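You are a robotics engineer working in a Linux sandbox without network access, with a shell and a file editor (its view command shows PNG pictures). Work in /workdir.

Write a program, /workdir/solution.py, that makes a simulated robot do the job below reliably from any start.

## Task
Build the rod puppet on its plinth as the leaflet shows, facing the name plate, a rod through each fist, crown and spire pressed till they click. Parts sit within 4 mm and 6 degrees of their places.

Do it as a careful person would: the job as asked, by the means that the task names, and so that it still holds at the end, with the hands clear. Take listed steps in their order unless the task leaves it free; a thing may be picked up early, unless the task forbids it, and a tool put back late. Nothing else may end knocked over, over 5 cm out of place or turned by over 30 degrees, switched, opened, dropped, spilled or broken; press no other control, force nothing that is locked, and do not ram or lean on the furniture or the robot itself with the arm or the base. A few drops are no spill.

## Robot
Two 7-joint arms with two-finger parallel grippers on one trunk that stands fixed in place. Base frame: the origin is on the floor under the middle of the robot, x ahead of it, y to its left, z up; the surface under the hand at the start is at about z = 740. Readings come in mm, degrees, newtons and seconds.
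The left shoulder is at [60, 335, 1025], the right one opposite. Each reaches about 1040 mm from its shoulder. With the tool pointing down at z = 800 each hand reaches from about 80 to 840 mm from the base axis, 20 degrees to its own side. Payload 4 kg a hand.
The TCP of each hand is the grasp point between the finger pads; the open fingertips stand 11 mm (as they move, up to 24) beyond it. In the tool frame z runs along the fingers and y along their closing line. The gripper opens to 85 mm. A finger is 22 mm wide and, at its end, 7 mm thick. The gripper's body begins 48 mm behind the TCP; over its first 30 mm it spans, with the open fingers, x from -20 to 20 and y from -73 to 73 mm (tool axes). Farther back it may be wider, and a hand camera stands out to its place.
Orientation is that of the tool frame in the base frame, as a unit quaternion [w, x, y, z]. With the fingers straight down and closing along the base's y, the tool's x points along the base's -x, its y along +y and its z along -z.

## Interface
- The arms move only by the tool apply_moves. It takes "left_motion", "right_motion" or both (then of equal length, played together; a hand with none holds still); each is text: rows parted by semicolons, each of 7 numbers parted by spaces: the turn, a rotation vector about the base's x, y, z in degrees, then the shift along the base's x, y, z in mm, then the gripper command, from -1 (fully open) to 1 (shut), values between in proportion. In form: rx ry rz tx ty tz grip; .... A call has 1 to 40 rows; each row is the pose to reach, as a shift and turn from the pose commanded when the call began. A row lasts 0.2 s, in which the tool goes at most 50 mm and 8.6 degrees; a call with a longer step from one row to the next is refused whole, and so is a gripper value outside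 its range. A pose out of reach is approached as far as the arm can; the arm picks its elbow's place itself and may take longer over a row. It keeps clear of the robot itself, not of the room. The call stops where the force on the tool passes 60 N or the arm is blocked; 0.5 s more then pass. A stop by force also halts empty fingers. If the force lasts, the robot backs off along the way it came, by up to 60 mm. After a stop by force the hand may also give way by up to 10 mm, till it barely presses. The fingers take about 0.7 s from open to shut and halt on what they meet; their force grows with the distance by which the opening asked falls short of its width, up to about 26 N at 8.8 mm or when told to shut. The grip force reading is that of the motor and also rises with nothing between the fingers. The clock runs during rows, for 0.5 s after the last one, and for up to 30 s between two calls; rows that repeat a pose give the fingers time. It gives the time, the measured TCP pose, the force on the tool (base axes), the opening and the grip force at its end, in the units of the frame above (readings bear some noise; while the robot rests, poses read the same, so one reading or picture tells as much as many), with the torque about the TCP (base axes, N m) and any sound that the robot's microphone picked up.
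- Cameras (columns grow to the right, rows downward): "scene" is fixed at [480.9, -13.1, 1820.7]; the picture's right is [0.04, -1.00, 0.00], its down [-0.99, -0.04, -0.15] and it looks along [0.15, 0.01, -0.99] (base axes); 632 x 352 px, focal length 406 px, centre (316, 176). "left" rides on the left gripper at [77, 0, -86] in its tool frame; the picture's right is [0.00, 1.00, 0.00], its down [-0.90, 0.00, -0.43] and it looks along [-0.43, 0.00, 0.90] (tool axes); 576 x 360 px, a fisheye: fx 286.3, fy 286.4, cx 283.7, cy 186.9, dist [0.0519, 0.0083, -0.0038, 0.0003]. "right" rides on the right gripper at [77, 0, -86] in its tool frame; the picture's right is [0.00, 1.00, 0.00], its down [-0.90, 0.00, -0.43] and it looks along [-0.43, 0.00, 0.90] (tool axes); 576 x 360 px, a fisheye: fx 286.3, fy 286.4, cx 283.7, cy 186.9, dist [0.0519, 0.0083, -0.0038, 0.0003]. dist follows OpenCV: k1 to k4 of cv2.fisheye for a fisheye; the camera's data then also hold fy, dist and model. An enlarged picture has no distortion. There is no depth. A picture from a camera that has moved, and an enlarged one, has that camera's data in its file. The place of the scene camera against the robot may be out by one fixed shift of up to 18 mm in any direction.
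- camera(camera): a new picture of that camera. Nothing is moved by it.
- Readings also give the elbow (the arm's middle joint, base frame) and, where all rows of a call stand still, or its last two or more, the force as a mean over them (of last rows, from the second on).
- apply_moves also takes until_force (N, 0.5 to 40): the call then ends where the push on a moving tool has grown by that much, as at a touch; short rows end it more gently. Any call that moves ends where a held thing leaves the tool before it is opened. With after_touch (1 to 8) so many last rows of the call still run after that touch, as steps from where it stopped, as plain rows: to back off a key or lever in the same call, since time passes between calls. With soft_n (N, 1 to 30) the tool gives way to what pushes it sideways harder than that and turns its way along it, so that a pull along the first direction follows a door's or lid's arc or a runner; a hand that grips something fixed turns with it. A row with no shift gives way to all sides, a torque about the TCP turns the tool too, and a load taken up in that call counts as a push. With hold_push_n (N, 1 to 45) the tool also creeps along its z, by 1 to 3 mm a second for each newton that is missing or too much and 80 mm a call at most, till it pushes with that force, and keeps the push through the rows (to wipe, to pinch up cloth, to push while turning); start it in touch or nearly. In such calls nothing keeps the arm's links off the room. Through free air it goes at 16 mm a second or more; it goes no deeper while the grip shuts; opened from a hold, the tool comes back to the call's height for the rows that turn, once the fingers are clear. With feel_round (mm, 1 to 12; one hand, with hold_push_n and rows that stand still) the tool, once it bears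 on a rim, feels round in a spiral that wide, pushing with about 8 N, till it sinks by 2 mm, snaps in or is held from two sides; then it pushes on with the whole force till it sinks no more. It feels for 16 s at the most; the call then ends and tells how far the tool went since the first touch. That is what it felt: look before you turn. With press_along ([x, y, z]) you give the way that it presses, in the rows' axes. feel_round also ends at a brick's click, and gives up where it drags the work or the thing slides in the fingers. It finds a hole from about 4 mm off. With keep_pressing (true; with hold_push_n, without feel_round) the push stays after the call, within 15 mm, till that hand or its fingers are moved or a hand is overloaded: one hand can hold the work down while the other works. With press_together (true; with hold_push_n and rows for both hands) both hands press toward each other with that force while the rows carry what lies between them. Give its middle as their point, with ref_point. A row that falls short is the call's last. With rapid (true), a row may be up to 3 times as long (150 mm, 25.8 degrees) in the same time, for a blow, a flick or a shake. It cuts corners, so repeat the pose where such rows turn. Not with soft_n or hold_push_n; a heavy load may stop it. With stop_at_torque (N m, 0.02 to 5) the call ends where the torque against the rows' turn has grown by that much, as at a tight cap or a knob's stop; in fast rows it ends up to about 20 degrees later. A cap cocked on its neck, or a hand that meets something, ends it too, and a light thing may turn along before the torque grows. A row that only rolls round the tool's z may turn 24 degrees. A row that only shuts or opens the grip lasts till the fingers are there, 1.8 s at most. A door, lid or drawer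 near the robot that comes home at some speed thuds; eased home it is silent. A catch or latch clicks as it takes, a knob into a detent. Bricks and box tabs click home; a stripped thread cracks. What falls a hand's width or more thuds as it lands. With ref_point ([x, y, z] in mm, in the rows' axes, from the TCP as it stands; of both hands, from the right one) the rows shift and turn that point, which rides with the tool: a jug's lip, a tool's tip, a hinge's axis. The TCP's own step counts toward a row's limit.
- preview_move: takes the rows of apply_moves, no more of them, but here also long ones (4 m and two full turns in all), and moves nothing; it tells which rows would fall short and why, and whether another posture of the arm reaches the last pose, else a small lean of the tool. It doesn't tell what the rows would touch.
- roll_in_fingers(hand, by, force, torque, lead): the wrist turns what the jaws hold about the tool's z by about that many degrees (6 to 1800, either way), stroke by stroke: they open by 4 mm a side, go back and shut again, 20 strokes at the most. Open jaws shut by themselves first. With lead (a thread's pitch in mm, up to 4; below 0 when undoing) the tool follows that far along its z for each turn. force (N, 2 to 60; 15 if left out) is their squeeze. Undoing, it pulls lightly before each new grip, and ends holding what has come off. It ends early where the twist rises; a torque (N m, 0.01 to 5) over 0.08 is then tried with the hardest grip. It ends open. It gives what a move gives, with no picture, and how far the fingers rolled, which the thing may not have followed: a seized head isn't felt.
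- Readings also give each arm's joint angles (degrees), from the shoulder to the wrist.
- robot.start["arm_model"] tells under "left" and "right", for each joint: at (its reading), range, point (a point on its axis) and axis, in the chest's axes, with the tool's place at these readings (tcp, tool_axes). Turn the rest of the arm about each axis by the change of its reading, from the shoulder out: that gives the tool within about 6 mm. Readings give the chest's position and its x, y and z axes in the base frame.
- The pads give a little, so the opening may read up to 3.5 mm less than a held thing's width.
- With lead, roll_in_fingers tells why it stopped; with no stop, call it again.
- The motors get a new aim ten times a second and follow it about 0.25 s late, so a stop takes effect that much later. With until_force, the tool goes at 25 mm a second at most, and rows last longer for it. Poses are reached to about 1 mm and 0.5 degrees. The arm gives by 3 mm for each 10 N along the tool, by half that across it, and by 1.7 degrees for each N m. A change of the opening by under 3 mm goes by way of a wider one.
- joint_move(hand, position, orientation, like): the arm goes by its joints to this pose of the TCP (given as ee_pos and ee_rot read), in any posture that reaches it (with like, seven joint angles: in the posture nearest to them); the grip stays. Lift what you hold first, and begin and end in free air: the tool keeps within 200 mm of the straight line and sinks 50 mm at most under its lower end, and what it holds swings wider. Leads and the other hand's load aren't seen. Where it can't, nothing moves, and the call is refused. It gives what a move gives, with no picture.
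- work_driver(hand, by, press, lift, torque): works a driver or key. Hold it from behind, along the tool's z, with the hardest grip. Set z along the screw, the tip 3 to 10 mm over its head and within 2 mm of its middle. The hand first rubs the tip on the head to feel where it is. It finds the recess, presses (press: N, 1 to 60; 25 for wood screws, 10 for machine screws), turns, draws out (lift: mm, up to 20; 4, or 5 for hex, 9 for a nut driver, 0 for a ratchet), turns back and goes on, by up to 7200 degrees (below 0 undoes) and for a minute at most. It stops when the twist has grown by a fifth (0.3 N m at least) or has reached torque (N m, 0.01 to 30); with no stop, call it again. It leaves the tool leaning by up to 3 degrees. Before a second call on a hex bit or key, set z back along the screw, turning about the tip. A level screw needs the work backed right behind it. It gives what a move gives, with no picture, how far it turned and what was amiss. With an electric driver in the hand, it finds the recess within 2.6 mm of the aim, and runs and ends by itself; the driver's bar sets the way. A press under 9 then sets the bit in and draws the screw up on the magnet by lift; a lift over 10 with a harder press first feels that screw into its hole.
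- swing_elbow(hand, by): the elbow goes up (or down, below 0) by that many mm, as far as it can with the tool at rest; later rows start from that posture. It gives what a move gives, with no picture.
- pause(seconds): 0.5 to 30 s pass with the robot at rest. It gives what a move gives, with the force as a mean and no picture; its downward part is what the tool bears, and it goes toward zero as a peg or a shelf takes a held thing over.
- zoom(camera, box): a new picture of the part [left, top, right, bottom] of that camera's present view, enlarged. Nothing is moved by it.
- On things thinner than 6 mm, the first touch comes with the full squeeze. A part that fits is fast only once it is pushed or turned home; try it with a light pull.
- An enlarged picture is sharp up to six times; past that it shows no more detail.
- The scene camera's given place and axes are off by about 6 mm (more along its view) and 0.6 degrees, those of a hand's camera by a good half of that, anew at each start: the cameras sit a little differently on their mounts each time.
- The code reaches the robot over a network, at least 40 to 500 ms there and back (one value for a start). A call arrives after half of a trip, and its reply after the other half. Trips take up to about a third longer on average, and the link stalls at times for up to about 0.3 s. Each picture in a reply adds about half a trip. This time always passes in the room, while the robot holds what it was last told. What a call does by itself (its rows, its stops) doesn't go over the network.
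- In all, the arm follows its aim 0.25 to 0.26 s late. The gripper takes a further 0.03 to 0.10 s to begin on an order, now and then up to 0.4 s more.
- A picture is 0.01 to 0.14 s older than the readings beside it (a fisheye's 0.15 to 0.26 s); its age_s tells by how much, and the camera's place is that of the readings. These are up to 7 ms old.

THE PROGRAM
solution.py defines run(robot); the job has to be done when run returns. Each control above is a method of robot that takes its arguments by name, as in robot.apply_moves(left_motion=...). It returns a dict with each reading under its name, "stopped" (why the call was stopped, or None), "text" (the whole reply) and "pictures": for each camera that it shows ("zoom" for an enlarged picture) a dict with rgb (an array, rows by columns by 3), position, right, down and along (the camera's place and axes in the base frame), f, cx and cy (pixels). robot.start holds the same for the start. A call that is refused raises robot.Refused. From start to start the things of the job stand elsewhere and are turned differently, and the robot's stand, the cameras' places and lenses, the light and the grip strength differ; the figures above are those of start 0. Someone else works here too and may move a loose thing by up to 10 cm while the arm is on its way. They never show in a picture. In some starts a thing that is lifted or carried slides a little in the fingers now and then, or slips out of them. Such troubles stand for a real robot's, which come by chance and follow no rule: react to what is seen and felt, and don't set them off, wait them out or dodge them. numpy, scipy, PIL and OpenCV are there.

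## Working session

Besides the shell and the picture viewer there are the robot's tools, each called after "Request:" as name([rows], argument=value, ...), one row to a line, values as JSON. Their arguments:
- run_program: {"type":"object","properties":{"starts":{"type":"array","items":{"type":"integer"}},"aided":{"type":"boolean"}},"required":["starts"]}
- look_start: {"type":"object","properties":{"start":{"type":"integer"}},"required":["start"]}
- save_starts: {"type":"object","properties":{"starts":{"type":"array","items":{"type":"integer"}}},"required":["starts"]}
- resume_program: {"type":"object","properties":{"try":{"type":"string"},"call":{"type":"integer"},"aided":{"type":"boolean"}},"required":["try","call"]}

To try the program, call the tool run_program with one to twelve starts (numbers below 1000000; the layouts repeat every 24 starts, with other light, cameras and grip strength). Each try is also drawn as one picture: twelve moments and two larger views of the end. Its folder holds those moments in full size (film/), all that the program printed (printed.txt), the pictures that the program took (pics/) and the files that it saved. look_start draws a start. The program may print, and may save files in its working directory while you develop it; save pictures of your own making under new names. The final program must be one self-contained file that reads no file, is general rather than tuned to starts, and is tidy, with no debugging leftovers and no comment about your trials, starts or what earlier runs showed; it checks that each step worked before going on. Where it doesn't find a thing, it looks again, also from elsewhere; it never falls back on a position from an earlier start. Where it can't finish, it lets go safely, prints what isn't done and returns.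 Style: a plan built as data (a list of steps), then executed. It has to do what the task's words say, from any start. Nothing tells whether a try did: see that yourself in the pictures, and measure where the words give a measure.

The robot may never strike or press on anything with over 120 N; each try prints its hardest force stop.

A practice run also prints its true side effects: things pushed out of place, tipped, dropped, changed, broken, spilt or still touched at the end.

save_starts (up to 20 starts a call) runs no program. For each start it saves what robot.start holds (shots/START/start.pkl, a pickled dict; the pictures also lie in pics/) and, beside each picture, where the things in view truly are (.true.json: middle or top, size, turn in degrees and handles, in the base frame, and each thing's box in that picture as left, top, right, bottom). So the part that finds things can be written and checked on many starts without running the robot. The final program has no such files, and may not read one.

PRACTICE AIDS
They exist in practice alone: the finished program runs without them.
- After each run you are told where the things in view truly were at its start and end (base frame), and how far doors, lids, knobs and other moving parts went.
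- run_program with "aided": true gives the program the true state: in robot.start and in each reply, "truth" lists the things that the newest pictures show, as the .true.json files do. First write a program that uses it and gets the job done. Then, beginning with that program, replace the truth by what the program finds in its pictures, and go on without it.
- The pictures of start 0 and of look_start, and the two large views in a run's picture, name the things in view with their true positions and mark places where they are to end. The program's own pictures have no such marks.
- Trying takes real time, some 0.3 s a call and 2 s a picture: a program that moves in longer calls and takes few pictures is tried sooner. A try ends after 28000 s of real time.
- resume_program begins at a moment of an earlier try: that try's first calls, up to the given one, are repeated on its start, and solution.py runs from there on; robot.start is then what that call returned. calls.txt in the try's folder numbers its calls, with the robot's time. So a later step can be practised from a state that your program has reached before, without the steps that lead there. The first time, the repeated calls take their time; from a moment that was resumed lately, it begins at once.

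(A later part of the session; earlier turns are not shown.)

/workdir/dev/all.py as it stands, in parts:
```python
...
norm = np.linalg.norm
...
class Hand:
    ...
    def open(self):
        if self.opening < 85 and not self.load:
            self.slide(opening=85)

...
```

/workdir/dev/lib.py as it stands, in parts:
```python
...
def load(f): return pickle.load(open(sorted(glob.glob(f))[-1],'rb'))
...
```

```bash
cd /workdir; cat > dev/exp1r.py <<'E'
import pickle, numpy as np
np.set_printoptions(precision=2, suppress=True, linewidth=200)
for r in ['020_start9','020_start2']:
    rec = pickle.load(open(f'runs/{r}/rec.pkl','rb'))
    print(r)
    for trial, mode, a in rec:
        print(trial, mode, 'xy err', np.hypot(a[:,0],a[:,1]).round(2), 'z', a[:,2].round(1), 'rot', np.linalg.norm(a[:,6:9],axis=1).round(2), 'stop', a[:,9].astype(int))
E
python3 dev/exp1r.py
```

```text
020_start9
0 open xy err [1.14 1.59 1.15 1.18 1.26 1.38 0.73 0.97] z [-0.4  0.5  0.9  0.9  0.6 -0.3  0.5 -0.6] rot [0.2  0.2  0.18 0.2  0.2  0.2  0.24 0.13] stop [0 0 0 0 0 0 0 0]
0 open xy err [0.81 0.99 1.3  1.26 1.26 1.23 0.94 0.8 ] z [ 0.2 -0.1 -0.1 -0.4 -0.2  0.  -0.5 -0.1] rot [0.13 0.13 0.13 0.13 0.13 0.13 0.13 0.13] stop [0 0 0 0 0 0 0 0]
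0 half xy err [0.55 0.65 0.96 0.65 0.56 0.57 0.76 0.57] z [ 0.3  0.5  0.7  0.2 -0.6 -0.7  0.5  0.4] rot [0.2 0.2 0.2 0.2 0.2 0.2 0.2 0.2] stop [0 0 0 0 0 0 0 0]
0 half xy err [0.58 1.17 0.55 0.66 0.48 0.83 0.84 0.47] z [-0.7  0.1  0.2  0.1  0.   0.3 -0.3 -0.6] rot [0.13 0.13 0.13 0.13 0.13 0.18 0.2  0.2 ] stop [0 0 0 0 0 0 0 0]
0 dither xy err [0.47 0.89 0.25 0.97 1.43 0.32 0.31 0.13] z [-0.2  0.   0.3  0.7 -0.3 -0.1 -0.5  0.2] rot [0.13 0.13 0.13 0.13 0.13 0.13 0.13 0.13] stop [0 0 0 0 0 0 0 0]
0 full xy err [1.76 2.54 0.13 0.26 0.35 1.04 0.32 1.03] z [ 0.4  0.8 -0.1 -0.6 -0.5 -0.3 -0.6  0.2] rot [0.13 0.13 0.24 0.2  0.2  0.18 0.13 0.18] stop [0 0 0 0 0 0 0 0]
1 open xy err [1.01 1.33 1.63 0.89 0.86 1.62 1.02 0.7 ] z [-1.3 -0.7  0.2  0.1  0.  -1.1 -0.1 -0.1] rot [0.29 0.18 0.28 0.32 0.18 0.35 0.18 0.18] stop [0 0 0 0 0 0 0 0]
1 open xy err [0.44 0.89 0.65 1.04 0.75 0.71 0.44 0.96] z [-0.5  0.3 -0.4 -0.4 -0.6 -0.1 -0.9 -0.1] rot [0.18 0.29 0.18 0.13 0.18 0.13 0.28 0.18] stop [0 0 0 0 0 0 0 0]
1 half xy err [0.73 0.51 1.31 0.35 0.27 0.43 0.89 0.88] z [ 0.5  0.9 -0.6 -0.7  0.4  0.1 -0.5 -0.3] rot [0.29 0.18 0.29 0.18 0.35 0.18 0.28 0.18] stop [0 0 0 0 0 0 0 0]
1 half xy err [0.68 0.99 0.97 1.02 0.5  0.41 0.6  0.78] z [ 0.  -0.5  0.1  0.2  0.5  0.1  0.5 -0.6] rot [0.29 0.29 0.29 0.18 0.29 0.29 0.28 0.18] stop [0 0 0 0 0 0 0 0]
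1 dither xy err [0.53 0.11 1.02 0.5  0.55 0.57 0.47 0.83] z [-0.2  0.4  0.1 -1.   0.3 -0.4  0.6  0.8] rot [0.18 0.29 0.18 0.18 0.29 0.28 0.29 0.18] stop [0 0 0 0 0 0 0 0]
1 full xy err [0.24 0.17 0.3  0.51 0.36 0.28 1.22 0.28] z [-0.2 -0.5 -1.1 -1.  -1.2 -0.7 -0.3  0.7] rot [0.35 0.29 0.18 0.29 0.18 0.18 0.29 0.18] stop [0 0 0 0 0 0 0 0]
2 open xy err [1.03 0.71 1.46 1.36 1.3  0.57 1.16 1.06] z [ 0.5 -0.6  0.4  0.3  0.3 -0.7  0.   0.1] rot [0.16 0.16 0.16 0.16 0.16 0.16 0.16 0.16] stop [0 0 0 0 0 0 0 0]
2 open xy err [0.75 1.51 0.33 0.23 1.16 1.41 0.83 1.25] z [ 0.4  0.8  0.1  0.1  0.2  0.7 -0.1  0.2] rot [0.16 0.16 0.16 0.16 0.16 0.16 0.16 0.16] stop [0 0 0 0 0 0 0 0]
2 half xy err [0.83 1.18 0.51 0.17 0.37 1.31 0.79 1.46] z [-0.6 -0.9  0.2  0.2 -0.7  0.8 -0.9  0.8] rot [0.16 0.16 0.16 0.16 0.16 0.16 0.16 0.16] stop [0 0 0 0 0 0 0 0]
2 half xy err [0.75 0.38 1.24 1.3  0.44 0.91 0.51 0.54] z [-0.5  0.1  0.3 -0.2  0.1  0.4  0.2  0.6] rot [0.16 0.16 0.16 0.16 0.16 0.16 0.16 0.16] stop [0 0 0 0 0 0 0 0]
2 dither xy err [0.76 0.48 1.84 0.84 0.84 1.26 0.86 1.61] z [-0.1  0.2  1.  -0.9  0.3  0.   0.  -0.2] rot [0.16 0.16 0.16 0.16 0.16 0.16 0.16 0.16] stop [0 0 0 0 0 0 0 0]
2 full xy err [1.12 0.34 0.63 0.68 0.97 1.65 1.07 1.39] z [-0.5  0.4 -0.3  0.7  0.7  0.6 -0.6  0.1] rot [0.16 0.16 0.16 0.16 0.16 0.16 0.16 0.16] stop [0 0 0 0 0 0 0 0]
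020_start2
0 open xy err [0.73 0.84 0.82 0.17 0.72 0.42 0.88 0.72] z [ 0.1  0.5  0.1  0.3  0.2  0.  -0.5  0.2] rot [0.16 0.16 0.16 0.16 0.16 0.16 0.16 0.16] stop [0 0 0 0 0 0 0 0]
0 open xy err [0.64 0.22 1.07 0.6  0.4  0.36 0.72 1.1 ] z [ 0.   0.2  0.   0.3 -0.2 -0.1 -0.1 -0.4] rot [0.16 0.16 0.16 0.16 0.16 0.16 0.16 0.16] stop [0 0 0 0 0 0 0 0]
0 half xy err [0.67 0.94 0.7  0.52 0.38 0.31 0.21 0.58] z [ 0.2  0.1  0.   0.1  0.1 -0.2  0.3  0.3] rot [0.16 0.16 0.16 0.16 0.16 0.16 0.16 0.16] stop [0 0 0 0 0 0 0 0]
0 half xy err [0.06 0.14 0.14 0.28 0.28 0.77 0.47 0.44] z [-0.3  0.1  0.1  0.   0.  -0.2  0.  -0.1] rot [0.16 0.16 0.16 0.16 0.16 0.16 0.16 0.16] stop [0 0 0 0 0 0 0 0]
0 dither xy err [0.49 0.56 0.54 0.25 0.61 0.29 0.7  0.1 ] z [-0.1  0.4  0.  -0.2 -0.4  0.1  0.2 -0.2] rot [0.16 0.16 0.16 0.16 0.16 0.16 0.16 0.16] stop [0 0 0 0 0 0 0 0]
0 full xy err [0.41 0.45 1.21 0.36 0.36 0.33 0.36 0.46] z [ 0.3  0.4 -0.2  0.  -0.4  0.2 -0.4 -0.1] rot [0.16 0.16 0.16 0.16 0.16 0.16 0.16 0.16] stop [0 0 0 0 0 0 0 0]
1 open xy err [0.34 0.2  0.26 0.29 0.26 1.11 0.88 0.63] z [-0.3  0.1  0.4  0.3  0.4 -0.2  0.3 -0.6] rot [0.08 0.08 0.08 0.08 0.08 0.08 0.08 0.2 ] stop [0 0 0 0 0 0 0 0]
1 open xy err [0.27 0.54 0.61 0.6  0.69 0.25 1.03 0.35] z [-0.5  0.1  0.   0.7  0.5  0.5  0.1 -0.4] rot [0.08 0.08 0.08 0.08 0.08 0.08 0.08 0.08] stop [0 0 0 0 0 0 0 0]
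1 half xy err [0.27 0.27 0.81 0.24 0.31 0.23 0.37 0.31] z [-0.6 -0.6 -0.4  0.6 -0.6 -0.3 -0.1 -0.5] rot [0.08 0.08 0.08 0.08 0.08 0.08 0.08 0.08] stop [0 0 0 0 0 0 0 0]
1 half xy err [0.46 1.   0.47 0.6  0.63 0.54 0.35 0.24] z [-0.5  0.1  0.4  0.4  0.2 -0.4 -0.3 -0.1] rot [0.08 0.08 0.08 0.08 0.08 0.08 0.08 0.08] stop [0 0 0 0 0 0 0 0]
1 dither xy err [0.17 0.6  0.4  0.25 0.46 0.46 0.46 0.35] z [ 0.4 -0.1  0.  -0.6 -0.5  0.2 -0.2 -0.4] rot [0.08 0.08 0.08 0.08 0.08 0.08 0.08 0.08] stop [0 0 0 0 0 0 0 0]
1 full xy err [0.61 0.58 0.63 1.1  0.57 0.7  0.63 1.03] z [-0.2 -0.5  0.1  0.2  0.2 -0.1 -0.4 -0.2] rot [0.08 0.08 0.08 0.08 0.08 0.08 0.08 0.08] stop [0 0 0 0 0 0 0 0]
2 open xy err [0.41 0.13 0.32 0.25 0.23 0.32 0.53 0.53] z [ 0.3  0.4  0.1 -0.3 -0.5  0.  -0.2 -0.3] rot [0.21 0.21 0.21 0.21 0.21 0.21 0.21 0.21] stop [0 0 0 0 0 0 0 0]
2 open xy err [0.43 0.56 0.58 0.64 0.58 0.78 0.44 0.84] z [-0.5  0.1 -0.4  0.3  0.4  0.8  0.2  0. ] rot [0.21 0.21 0.21 0.21 0.21 0.21 0.21 0.21] stop [0 0 0 0 0 0 0 0]
2 half xy err [0.06 0.46 0.36 0.89 0.11 0.34 0.41 0.35] z [-0.1  0.1 -0.1 -0.4 -0.3  0.1  0.2 -0.4] rot [0.21 0.21 0.21 0.21 0.21 0.21 0.21 0.21] stop [0 0 0 0 0 0 0 0]
2 half xy err [0.01 0.28 0.19 0.14 0.13 0.29 0.36 0.35] z [ 0.1  0.2  0.   0.   0.1 -0.2 -0.3  0.1] rot [0.21 0.21 0.21 0.21 0.21 0.21 0.21 0.21] stop [0 0 0 0 0 0 0 0]
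2 dither xy err [0.41 0.7  0.24 1.17 1.03 0.76 0.76 0.43] z [ 0.1  0.   0.  -0.2  0.  -0.1 -0.3 -0.2] rot [0.21 0.21 0.21 0.21 0.21 0.21 0.21 0.21] stop [0 0 0 0 0 0 0 0]
2 full xy err [0.51 0.8  0.47 0.72 1.13 0.24 0.53 0.53] z [-0.3 -0.2  0.  -0.2 -0.2 -0.2 -0.7  0.4] rot [0.21 0.21 0.21 0.21 0.21 0.21 0.21 0.21] stop [0 0 0 0 0 0 0 0]
```

```bash
cd /workdir; cat src/00_head.py src/10_geom.py src/20_shapes.py src/25_models.py src/30_kin.py
```

```text
"""Builds the rod puppet on its plinth, in the order of the leaflet.

The job is the list PLAN at the end of this file.  Every step finds its part by fitting a model of
it to pictures of the hand cameras, plans a grasp that is clear and in reach at both ends, lines the
part up under the eyes of both hands, feels it home and checks in new pictures that it sits.

Lengths are in mm, angles in degrees, forces in N.  A pose is a 4 x 4 matrix.
"""
import contextlib
import itertools
import math
from dataclasses import dataclass, field
from functools import cached_property, lru_cache

import cv2
import numpy as np
from scipy import ndimage
from scipy.sparse.csgraph import dijkstra
from scipy.spatial import ConvexHull
from scipy.spatial.transform import Rotation


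# ---------------------------------------------------------------------------------------- geometry

X, Y, Z = np.eye(3)
norm = np.linalg.norm


def unit(v):
    v = np.asarray(v, float)
    return v / np.sqrt(np.einsum("...i,...i->...", v, v) + 1e-24)[..., None]


def rot(vector):
    """Rotation matrices of rotation vectors."""
    return Rotation.from_rotvec(vector, degrees=True).as_matrix()


def rotvec(matrix):
    return Rotation.from_matrix(matrix).as_rotvec(degrees=True)


def pose(position=(0, 0, 0), rotation=np.eye(3)):
    position, rotation = np.asarray(position, float), np.asarray(rotation, float)
    T = np.zeros(np.broadcast_shapes(position.shape[:-1], rotation.shape[:-2]) + (4, 4))
    T[..., :3, :3], T[..., :3, 3], T[..., 3, 3] = rotation, position, 1
    return T


def inv(T):
    back = np.swapaxes(T[..., :3, :3], -1, -2)
    return pose(-(back @ T[..., :3, 3:])[..., 0], back)


def place(T, points):
    """Points of a frame in the outer frame; a stack of poses gives a stack of results."""
    points = np.asarray(points, float)
    shift = T[..., :3, 3] if points.ndim == 1 else T[..., None, :3, 3]
    return points @ np.swapaxes(T[..., :3, :3], -1, -2) + shift


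def shifted(T, by):
    return pose(T[..., :3, 3] + by, T[..., :3, :3])


def turned(T, vector, about):
    """The pose turned by a rotation vector about a point."""
    R = rot(vector)
    return pose(about - R @ about, R) @ T


def axes_from(z, y):
    """Rotations with this z axis and a y axis as near to y as can be."""
    z = unit(z)
    x = unit(np.cross(y, z))
    return np.stack([x, np.cross(z, x), z * np.ones_like(x)], -1)


def swing(a, b):
    """The shortest rotation vector that turns direction a into direction b."""
    across = np.cross(a, b)
    if norm(across) < 1e-9:
        across = 1e-9 * np.cross(a, [0.6, 0.48, 0.64])
    return across / norm(across) * math.degrees(math.atan2(norm(across), np.dot(a, b)))


def angle(a, b):
    return np.degrees(np.arccos(np.clip(np.sum(unit(a) * unit(b), -1), -1, 1)))


def heading(azimuth, elevation=0.0):
    a, e = np.radians(azimuth), np.radians(elevation)
    return np.stack(np.broadcast_arrays(np.cos(e) * np.cos(a), np.cos(e) * np.sin(a), np.sin(e)), -1)


def between(A, B, shares):
    """Poses on the straight way from A to B."""
    shares = np.asarray(shares, float)[:, None]
    turn = rot(shares * rotvec(B[:3, :3] @ A[:3, :3].T))
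    return pose(A[:3, 3] + shares * (B[:3, 3] - A[:3, 3]), turn @ A[:3, :3])


def gap(A, B):
    """Distance and angle between two poses."""
    return norm(A[:3, 3] - B[:3, 3]), norm(rotvec(A[:3, :3] @ B[:3, :3].T))


# ------------------------------------------------------------------------------- models of the things

TABLE_Z = 740.0
BLUE, WOOD, RED, GOLD, GREEN, WHITE, BLACK, BROWN, CANE, SEEN = (1 << i for i in range(10))

_angles = np.linspace(0, 2 * np.pi, 48, endpoint=False)
CIRCLE = np.stack([np.cos(_angles), np.sin(_angles)], 1)
SQUARE = np.array([[1, 1], [-1, 1], [-1, -1], [1, -1.0]])


def stack(section, levels, colour, at=np.eye(4)):
    """A solid of scaled copies of a section.  A level is (z, half width[, half depth[, y]]).  The colour
    is one for all, one for each band between levels, or a function of x, y and z."""
    levels = np.array([(*level, level[-1], 0)[:4] if len(level) == 2 else (*level, 0)[:4] for level in levels], float)
    levels = np.vstack([levels[0] * [1, 0, 0, 1], levels, levels[-1] * [1, 0, 0, 1]])
    rings = levels[:, None, :1] * Z + levels[:, None, 3:] * Y + (section * levels[:, None, 1:3]) @ [X, Y]
    if callable(colour):
        return place(at, rings), colour(*np.moveaxis(rings[:-1] + rings[1:], -1, 0) / 2)
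    bands = np.pad(np.broadcast_to(colour, len(levels) - 3), 1, "edge")
    return place(at, rings), np.repeat(bands[:, None], len(section), 1)


def lathe(levels, colour, x=0.0, y=0.0):
    return stack(CIRCLE, levels, colour, pose([x, y, 0]))


def block(x, y, half_x, half_y, bottom, top, colour):
    return stack(SQUARE, [(bottom, half_x, half_y), (top, half_x, half_y)], colour, pose([x, y, 0]))


def limb(a, b, radius_a, radius_b, colour):
    """A tapered rod with round ends."""
    a, b = np.array(a, float), np.array(b, float)
    arc = np.radians([80, 60, 40, 20, 0])
    levels = [(-radius_a * np.sin(t), radius_a * np.cos(t)) for t in arc]
    levels += [(norm(b - a) + radius_b * np.sin(t), radius_b * np.cos(t)) for t in arc[::-1]]
    return stack(CIRCLE[::2], levels, colour, pose(a, rot(swing(Z, unit(b - a)))))


def flat_below(solid):
    return np.maximum(solid[0], [-np.inf, -np.inf, 0]), solid[1]


def drum(bottom, top, radius, fillet):
    """Levels of a cylinder with rounded rims."""
    arc = np.radians([0, 30, 60, 90])
    return ([(bottom + fillet * (1 - np.cos(t)), radius - fillet * (1 - np.sin(t))) for t in arc]
            + [(top - fillet * (1 - np.cos(t)), radius - fillet * (1 - np.sin(t))) for t in arc[::-1]])


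def tenon(half_x, half_y, length, colour=WOOD):
    return stack(SQUARE, [(-length, half_x - 1, half_y - 1), (2 - length, half_x, half_y), (1, half_x, half_y)], colour)


def hole(section, x, y, z, half_x, half_y=None, facing=1):
    """The rim of a hole in a level face that looks up (1) or down (-1)."""
    rim = np.c_[section * [half_x, half_y or half_x] + [x, y], np.full(len(section), z)]
    return np.vstack([rim, rim[:1]]), np.tile(facing * Z, (len(rim), 1))


def paint(solid, spots):
    """A painted line on an upright solid of round section, through spots given as (degrees from its front, z)."""
    rings = solid[0][1:-1]
    spots = np.vstack([np.linspace(a, b, 4, endpoint=False) for a, b in zip(spots, spots[1:])] + [spots[-1]])
    cells = [np.interp(spots[:, 1], rings[:, 0, 2], np.arange(len(rings))), (spots[:, 0] - 90) / 7.5]
    line = np.stack([ndimage.map_coordinates(rings[..., k], cells, order=1, mode="grid-wrap") for k in range(3)], 1)
    return line, unit(line[1:] * [1, 1, 0])


class Shape:
    """A rigid thing's edges, coloured surface and distance field, in its own frame."""

    def __init__(self, solids, lines=(), cell=1.0):
        self.solids, self.lines, self.cell = solids, lines, cell
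        corners = np.vstack([rings.reshape(-1, 3) for rings, _ in solids])
        self.low, self.high = corners.min(0), corners.max(0)
        self.centre = (self.low + self.high) / 2
        self.radius = norm(corners - self.centre, axis=1).max()
        self.bulk = ConvexHull(corners).area
        self.round = all(np.ptp(norm(rings[..., :2], axis=-1), axis=1).max() < 1e-6 and rings.shape[1] > 4
                         for rings, _ in solids)
        self.landmarks = np.outer([self.low[2], self.high[2]], Z) if self.round else corners[::len(corners) // 11]

    @staticmethod
    def _faces(rings):
        after = np.roll(rings, -1, 1)
        return np.cross(after[1:] - rings[:-1], rings[1:] - after[:-1]) / 2

    @cached_property
    def edges(self):
        """Short pieces of edge: middle, run, the normals of both faces, whether it shows as a line
        inside the outline, and its colour."""
        found = []

        def add(a, b, n1, n2, colour, painted):
            colour, painted = (np.broadcast_to(v, a.shape[:-1]).ravel() for v in (colour, painted))
            a, b, n1, n2 = (v.reshape(-1, 3) for v in (a, b, n1, n2))
            bend = np.sum(n1 * n2, 1)
            keep = ((bend < 0.9999) | painted) & (norm(b - a, axis=1) > 1e-3)
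            found.append(np.c_[a, b, n1, n2, (bend < 0.72) | painted, colour][keep])

        for rings, colours in self.solids:
            normals = unit(self._faces(rings))
            add(rings[1:-1], np.roll(rings, -1, 1)[1:-1], normals[:-1], normals[1:],
                colours[:-1] | colours[1:], (colours[:-1] & colours[1:] == 0).all(1, keepdims=True))
            add(rings[:-1], rings[1:], np.roll(normals, 1, 1), normals, colours, False)
        for line, normals in self.lines:
            add(line[:-1], line[1:], normals, normals, 0, True)
        found = np.vstack(found)
        counts = np.ceil(norm(found[:, 3:6] - found[:, :3], axis=1) / self.cell).astype(int)
        share = np.concatenate([(np.arange(n) + 0.5) for n in counts])[:, None]
        found = np.repeat(found, counts, 0)
        run = (found[:, 3:6] - found[:, :3]) / np.repeat(counts, counts)[:, None]
        return (found[:, :3] + share * run, run, found[:, 6:9], found[:, 9:12],
                found[:, 12] > 0, found[:, 13].astype(int))

    @cached_property
    def _skin(self):
        """Random points, normals and colours, evenly and densely spread over every solid."""
        rng, rows = np.random.default_rng(0), []
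        for rings, colours in self.solids:
            faces = self._faces(rings)
            area = norm(faces, axis=-1)
            picks = rng.choice(area.size, int(area.sum() * 9 / self.cell ** 2), p=area.ravel() / area.sum())
            i, j = np.divmod(picks, area.shape[1])
            k = (j + 1) % area.shape[1]
            w0, w1 = (norm(rings[n, k] - rings[n, j], axis=1) for n in (i, i + 1))
            r, s = rng.random((2, len(i)))
            t = (r * (w0 + w1) / (w0 + np.sqrt(w0 ** 2 + r * (w1 ** 2 - w0 ** 2))))[:, None]
            near, far = ((1 - s[:, None]) * rings[n, j] + s[:, None] * rings[n, k] for n in (i, i + 1))
            rows.append(np.c_[(1 - t) * near + t * far, unit(faces[i, j]), colours[i, j]])
        return rng.permutation(np.vstack(rows))

    @cached_property
    def _field(self):
        origin = self.low - 12 * self.cell
        size = np.ceil((self.high - origin) / self.cell).astype(int) + 13
        points = self._skin[:, :3]
        cells = tuple(np.rint((points - origin) / self.cell).astype(int).T)
        owner = np.full(size, -1, np.int32)
        owner[cells] = np.arange(len(points))
        nearest = owner[tuple(ndimage.distance_transform_edt(owner < 0, return_distances=False, return_indices=True))]
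        grid = origin + self.cell * np.moveaxis(np.indices(size), 0, -1)
        distance = norm(grid - points[nearest], axis=-1)
        distance[owner >= 0] = 0
        inside = ndimage.binary_erosion(ndimage.binary_fill_holes(owner >= 0), np.ones((3, 3, 3)))
        return origin, np.where(inside, -distance - self.cell, distance).astype(np.float32)

    def distance(self, points):
        """Distance of points from the surface; negative inside."""
        origin, values = self._field
        cells = np.clip(np.rint((points - origin) / self.cell), 0, np.array(values.shape) - 1).astype(int)
        near = values[cells[..., 0], cells[..., 1], cells[..., 2]]
        beyond = norm(points - origin - cells * self.cell, axis=-1)
        return np.where(beyond > self.cell, np.hypot(near, beyond) + 0.3 * np.minimum(near, beyond), near)

    @cached_property
    def surface(self):
        """Points, normals and colours of the outer surface, in random order."""
        skin = self._skin[:20000]
        skin = skin[self.distance(skin[:, :3]) > -0.5]
        return skin[:, :3], skin[:, 3:6], skin[:, 6].astype(int)

    @cached_property
    def cloud(self):
        """Surface points about 4 mm apart."""
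        points = self.surface[0]
        return points[np.unique(np.rint(points / (4 * self.cell)), axis=0, return_index=True)[1]]


# The puppet's frame has its origin on the plinth at the centre hole and its back towards +y.  A part's
# origin is where it rests on the part below: the foot of its bore or the root of its tenon.

SHOULDER, ELBOW, FIST = np.array([28, 0, 53.2]), np.array([44, 0, -30.0]), np.array([0, -50, 0.0])
WING_SLOT = np.array([0, 30, 39.8])
TRAY_HEIGHT = 20.0

PLINTH = Shape([block(0, -14, 98, 66, -30, 0, BROWN), block(0, -80, 28, 0.4, -23.5, -6.5, GOLD | CANE | BLACK)],
               [hole(CIRCLE, 0, 0, 0, 5.4), hole(CIRCLE, 72, -50, 0, 3.5), hole(CIRCLE, -72, -50, 0, 3.5)], cell=2)

CENTRE_ROD = Shape([lathe([(0, 3.4), (3, 4.9), (221, 4.9), (224, 3.4)], CANE)])

HAND_ROD = Shape([lathe([(0, 1.5), (3, 3), (179, 3)], CANE),
                  lathe([(177.3, 4.2), (179.2, 6.5), (196.7, 6.5), (201, 3)], RED)])

SKIRT = Shape([lathe([(0, 33), (2, 34), (30, 29.5), (93, 20.1), (95, 19.3)], WHITE | WOOD | CANE)],
              [hole(CIRCLE, 0, 0, 95, 5.6), hole(CIRCLE, 0, 0, 0, 5.6, facing=-1)])

BELT = Shape([lathe([(0, 19.1), (2, 21.1), (12, 21.1), (14, 19.1)], RED)],
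             [hole(CIRCLE, 0, 0, 14, 5.4), hole(CIRCLE, 0, 0, 0, 5.4, facing=-1)])

COLLAR = Shape([lathe([(0, 16.2), (0.7, 16.8), (8, 16.8), (11, 13)], GOLD)],
               [hole(CIRCLE, 0, 0, 11, 5.4), hole(CIRCLE, 0, 0, 0, 5.4, facing=-1)])

TORSO = Shape([stack(np.sign(CIRCLE) * abs(CIRCLE) ** 0.82,
                     [(0, 17, 13), (8, 16.7, 12.7), (16, 17.8, 12.8), (23, 22.1, 13.7), (29, 27.4, 14.5), (35, 33.9, 15.1),
                      (42, 37.6, 15.3), (48, 37.8, 14.4), (52.5, 37.1, 13.2), (SHOULDER[2], 36.5, 12.6)],
                     lambda x, y, z: np.where((y < 0) & (z - 2 * abs(x) > 22), GREEN | WHITE | GOLD, GREEN)),
               lathe([(52, 13), (59.3, 13), (60, 12.5)], GREEN | WHITE),
               block(0, 23.5, 10, 13.5, 22, WING_SLOT[2], GREEN)],
              [hole(CIRCLE, 0, 0, 60, 5.4), hole(CIRCLE, 0, 0, 0, 5.4, facing=-1), hole(SQUARE, *WING_SLOT, 6.5, 3.2),
               hole(SQUARE, *SHOULDER, 3.4), hole(SQUARE, *SHOULDER * [-1, 1, 1], 3.4)])

_wing_half = np.array([(13.4, 0), (20.6, 4), (29.3, 11), (35.2, 19), (40.7, 29), (44.3, 39), (45.1, 49), (43.5, 52.3),
                       (41.3, 53.3), (36, 54), (33.4, 58.4), (32.7, 63), (31, 68), (29, 68.9), (24, 68), (16.5, 73),
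                       (13.3, 78), (6.7, 86)])
WING = Shape([stack(np.vstack([_wing_half, [0, 92.3], _wing_half[::-1] * [-1, 1]]) - [0, 40],
                    [(-4, 0.975), (-3.7, 0.993), (-2.9, 1), (2.9, 1), (3.7, 0.993), (4, 0.975)],
                    [GOLD | RED | GREEN] + [GOLD] * 3 + [GOLD | RED | GREEN], pose([0, 0, 40], rot(X * 90))),
              tenon(6, 2.5, 14)])


def _hair(x, y, z):
    beyond = np.degrees(np.arctan2(abs(x), -y)) - np.interp(z, [14, 16, 20, 30, 42, 48, 52], [220, 132, 107, 85, 68, 47, -40])
    return np.where(beyond > -8, BLACK, 0) | np.where((beyond < 8) | (z > 56.5), WHITE, 0)


_skull = stack(CIRCLE, [(0, 9.7), (0.5, 10), (11, 10), (14, 10.2, 12.2, -1.8), (17, 11.1, 14.4, -3), (21, 13.2, 18.4, -1.5),
                        (27, 16, 20.3, 0.8), (34, 17.8, 20.2, 2), (41, 18.2, 19.9, 1), (48, 17.8, 18.9, 0.5),
                        (53, 16.3, 17.5, 0.3), (56, 14.8, 16, 0.1)], _hair)
_features = [[(0, 50.2), (25, 48.5), (47, 48), (60, 45.5), (68, 41), (72, 33), (76, 30)],
             [(102, 27), (107, 20), (132, 16), (180, 15)],
             [(11, 36), (21, 38.3), (32, 39.4), (57, 39.6), (42, 36.3), (27, 35.2), (11, 36)],
             [(0, 22.8), (15, 23), (36, 22.4), (28, 20), (15, 18.6), (0, 18.4)]]
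HEAD = Shape([_skull,
              limb([0, -17.8, 37], [0, -24.9, 27.2], 2, 2.4, WHITE),
              *(limb([x, 3.3, 33], [x, 3.3, 26.8], 3, 3, BLACK | GOLD) for x in (-16.6, 16.6)),
              lathe([(55, 4.5), (64, 4.5), (66, 3.2)], WOOD)],
             [hole(CIRCLE, 0, 0, 0, 5.3, facing=-1),
              *(paint(_skull, np.multiply(line, [side, 1])) for side in (-1, 1) for line in _features)])

CROWN = Shape([lathe([(0, 18.5), (1.5, 21), (7, 21), (9.2, 19), (16, 19.4), (22, 18), (27, 13.5), (30, 8.5)],
                     [GOLD] + [GOLD | RED] * 5 + [GOLD]),
               lathe([(29, 3.5), (37, 3.5), (39, 2.3)], WOOD)],
              [hole(CIRCLE, 0, 0, 0, 4.8, facing=-1)])

SPIRE = Shape([lathe([(0, 9), (10, 9), (12.5, 6.4), (17, 7.4), (24, 4.3), (32, 1.1)], RED)])

UPPER_ARM = Shape([flat_below(limb([0, 0, 4.8], [17.2, 0, 4.4], 7.8, 7, GREEN)),
                   limb([17.2, 0, 4.4], [21.7, 0, -11], 7, 6.2, GREEN),
                   lathe(drum(-17, -11, 7.7, 1), GOLD, x=22.3),
                   limb([23.2, 0, -17], [28.1, 0, -37.7], 6, 6.1, WHITE),
                   limb([28.1, 0, -37.7], [38, 0, -37.7], 6.1, 5.4, WHITE),
                   lathe(drum(ELBOW[2] - 15, ELBOW[2], 8.5, 1.3), WHITE, x=ELBOW[0]),
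                   tenon(3, 3, 14)],
                  [hole(SQUARE, *ELBOW, 3.4), hole(SQUARE, *ELBOW - 15 * Z, 3.4, facing=-1)])

FOREARM = Shape([lathe(drum(0, 13, 8, 2), WHITE),
                 limb([0, -2, 6.5], [0, -40, 6.5], 6.3, 4.7, WHITE),
                 stack(CIRCLE, drum(33, 38.7, 6.2, 1), GOLD, pose([0, 0, 6.5], rot(X * 90))),
                 lathe(drum(1.5, 11.5, 9, 2.3), WHITE, y=FIST[1]),
                 *(limb([3.9 * k, -58, 7.2], [4.4 * k, 3.7 * abs(k) - 66.5, 9], 2, 1.5, WHITE) for k in (-1.2, -0.4, 0.4, 1.2)),
                 tenon(3, 3, 14)],
                [hole(CIRCLE, *FIST + 11.5 * Z, 5.2), hole(CIRCLE, *FIST + 1.5 * Z, 5.2, facing=-1)])

BODY_TRAY = Shape([block(0, 0, 115, 70, 0, TRAY_HEIGHT, WOOD),
                   lathe([(19, 13), (62, 13), (62, 5.6), (TRAY_HEIGHT, 5.6)], WOOD, 85, 42)], cell=2)

LIMB_TRAY = Shape([block(0, 0, 115, 85, 0, TRAY_HEIGHT, WOOD),
                   *(lathe([(19, 10), (59, 10), (59, 3.6), (TRAY_HEIGHT, 3.6)], WOOD, x, 62) for x in (-85, -20)),
                   *(stack(SQUARE, [(19, 7), (top, 7), (top, 3.5), (top - 15, 3.5)], WOOD, pose([x, y, 0]))
                     for x, y, top in ((-85, 0, 37.5), (-25, 0, 37.5), (38, 45, 72), (38, -35, 72)))], cell=1.5)

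LEAFLET = Shape([stack(np.array([(0, 0), (210, 0), (150, 263), (0, 6.0)]), [(-210, 1), (210, 1)], WHITE,
                       pose(rotation=np.stack([Y, Z, X], 1)))], cell=5)

# The places for the parts on their trays.
HOMES = {CENTRE_ROD: (BODY_TRAY, [(85, 42, 20)]), TORSO: (BODY_TRAY, [(-61, -37, 20)]),
         WING: (BODY_TRAY, [(-65, 42, 20)]), HEAD: (BODY_TRAY, [(44, -38, 20)]),
         HAND_ROD: (LIMB_TRAY, [(-85, 62, 20), (-20, 62, 20)]),
         FOREARM: (LIMB_TRAY, [(-85, 0, 37.5), (-25, 0, 37.5)]),
         UPPER_ARM: (LIMB_TRAY, [(38, 45, 72), (38, -35, 72)])}

# -------------------------------------------------------------------------------------- kinematics

UPPER_LINK, LOWER_LINK, WRIST_TO_TCP = 420.8, 314.4, 309.6
SWIVELS = np.arange(-60, 101, 10.0)


def _spin(axis, degrees):
    """Rotations about the y (1) or z (2) axis."""
    c, s = np.cos(np.radians(degrees)), np.sin(np.radians(degrees))
    i, j = (axis + 1) % 3, (axis + 2) % 3
    R = np.zeros(np.shape(degrees) + (3, 3))
    R[..., axis, axis], R[..., i, i], R[..., j, j], R[..., j, i], R[..., i, j] = 1, c, c, s, -s
    return R


def _zyz(R):
    return np.degrees(np.stack([np.arctan2(R[..., 1, 2], R[..., 0, 2]),
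                                np.arccos(np.clip(R[..., 2, 2], -1, 1)),
                                np.arctan2(R[..., 2, 1], -R[..., 2, 0])], -1))


def wrap(degrees):
    return (degrees + 180) % 360 - 180


class Chain:
    """An arm as ball shoulder, hinged elbow and ball wrist: near enough to plan postures with."""

    def __init__(self, model, chest):
        points, axes = np.array(model["point"]), np.array(model["axis"])
        self.shoulder = np.array([*points[0, :2], 0.0]) + chest
        self.outward = np.sign(points[0, 1])
        self.limits = np.array(model["range"])
        along = {0: Z, 2: points[3] - points[1], 4: points[5] - points[3], 6: points[6] - points[5]}
        self.signs = np.array([np.sign(axes[i] @ along[i]) if i in along else 1 for i in range(7)])
        self.flange = np.eye(3)
        bare = self.forward(np.array(model["at"]))[0][:3, :3]
        self.flange = rot(Z * round(rotvec(bare.T @ np.array(model["tool_axes"]).T)[2] / 90) * 90)

    def forward(self, q):
        """Tool pose, elbow and wrist at these joint angles."""
        a = q * self.signs
        R = _spin(2, a[..., 0]) @ _spin(1, a[..., 1]) @ _spin(2, a[..., 2])
        elbow = self.shoulder + UPPER_LINK * R[..., 2]
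        R = R @ _spin(1, a[..., 3])
        wrist = elbow + LOWER_LINK * R[..., 2]
        R = R @ _spin(2, a[..., 4]) @ _spin(1, a[..., 5]) @ _spin(2, a[..., 6]) @ self.flange
        return pose(wrist + WRIST_TO_TCP * R[..., 2], R), elbow, wrist

    def postures(self, T):
        """Joint angles [..., posture, 7] for every elbow swivel and either bend of the wrist."""
        T = T[..., None, :, :]
        span = T[..., :3, 3] - WRIST_TO_TCP * T[..., :3, 2] - self.shoulder
        d = np.clip(norm(span, axis=-1, keepdims=True), 150, UPPER_LINK + LOWER_LINK - 0.01)
        along = unit(span)
        up = unit(Z - along * along[..., 2:])
        side = np.cross(up, along) * self.outward
        foot = (UPPER_LINK ** 2 - LOWER_LINK ** 2 + d ** 2) / (2 * d)
        swivel = np.radians(SWIVELS)[:, None]
        elbow = foot * along + np.sqrt(UPPER_LINK ** 2 - foot ** 2) * (np.cos(swivel) * up + np.sin(swivel) * side)
        fore = d * along - elbow
        hinge = np.cross(elbow, fore)
        wrist = _zyz(np.swapaxes(axes_from(fore, hinge), -1, -2) @ T[..., :3, :3] @ self.flange.T)
        q = np.concatenate([_zyz(axes_from(elbow, hinge)), angle(elbow, fore)[..., None], wrist], -1)
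        flipped = q * [1, 1, 1, 1, 1, -1, 1] + [0, 0, 0, 0, 180, 0, 180]
        return wrap(np.concatenate([q, flipped], -2) * self.signs)

    def strain(self, q):
        """0 for an easy posture, growing towards joint limits and singular postures; inf past them."""
        room = np.minimum(q - self.limits[:, 0], self.limits[:, 1] - q)
        cost = np.sum(np.clip(1 - room / [25, 20, 25, 30, 30, 20, 30], 0, None) ** 2, -1) * 3
        cost += 4 * np.clip(1 - abs(q[..., 5]) / 40, 0, None) ** 2 + 3 * np.clip(1 - q[..., 1] / 25, 0, None) ** 2
        cost += 2 * (q[..., 4] / 150) ** 4 + 8 * np.clip(1 - q[..., 3] / 45, 0, None) ** 2
        return np.where(room.min(-1) < 5, np.inf, cost)
```

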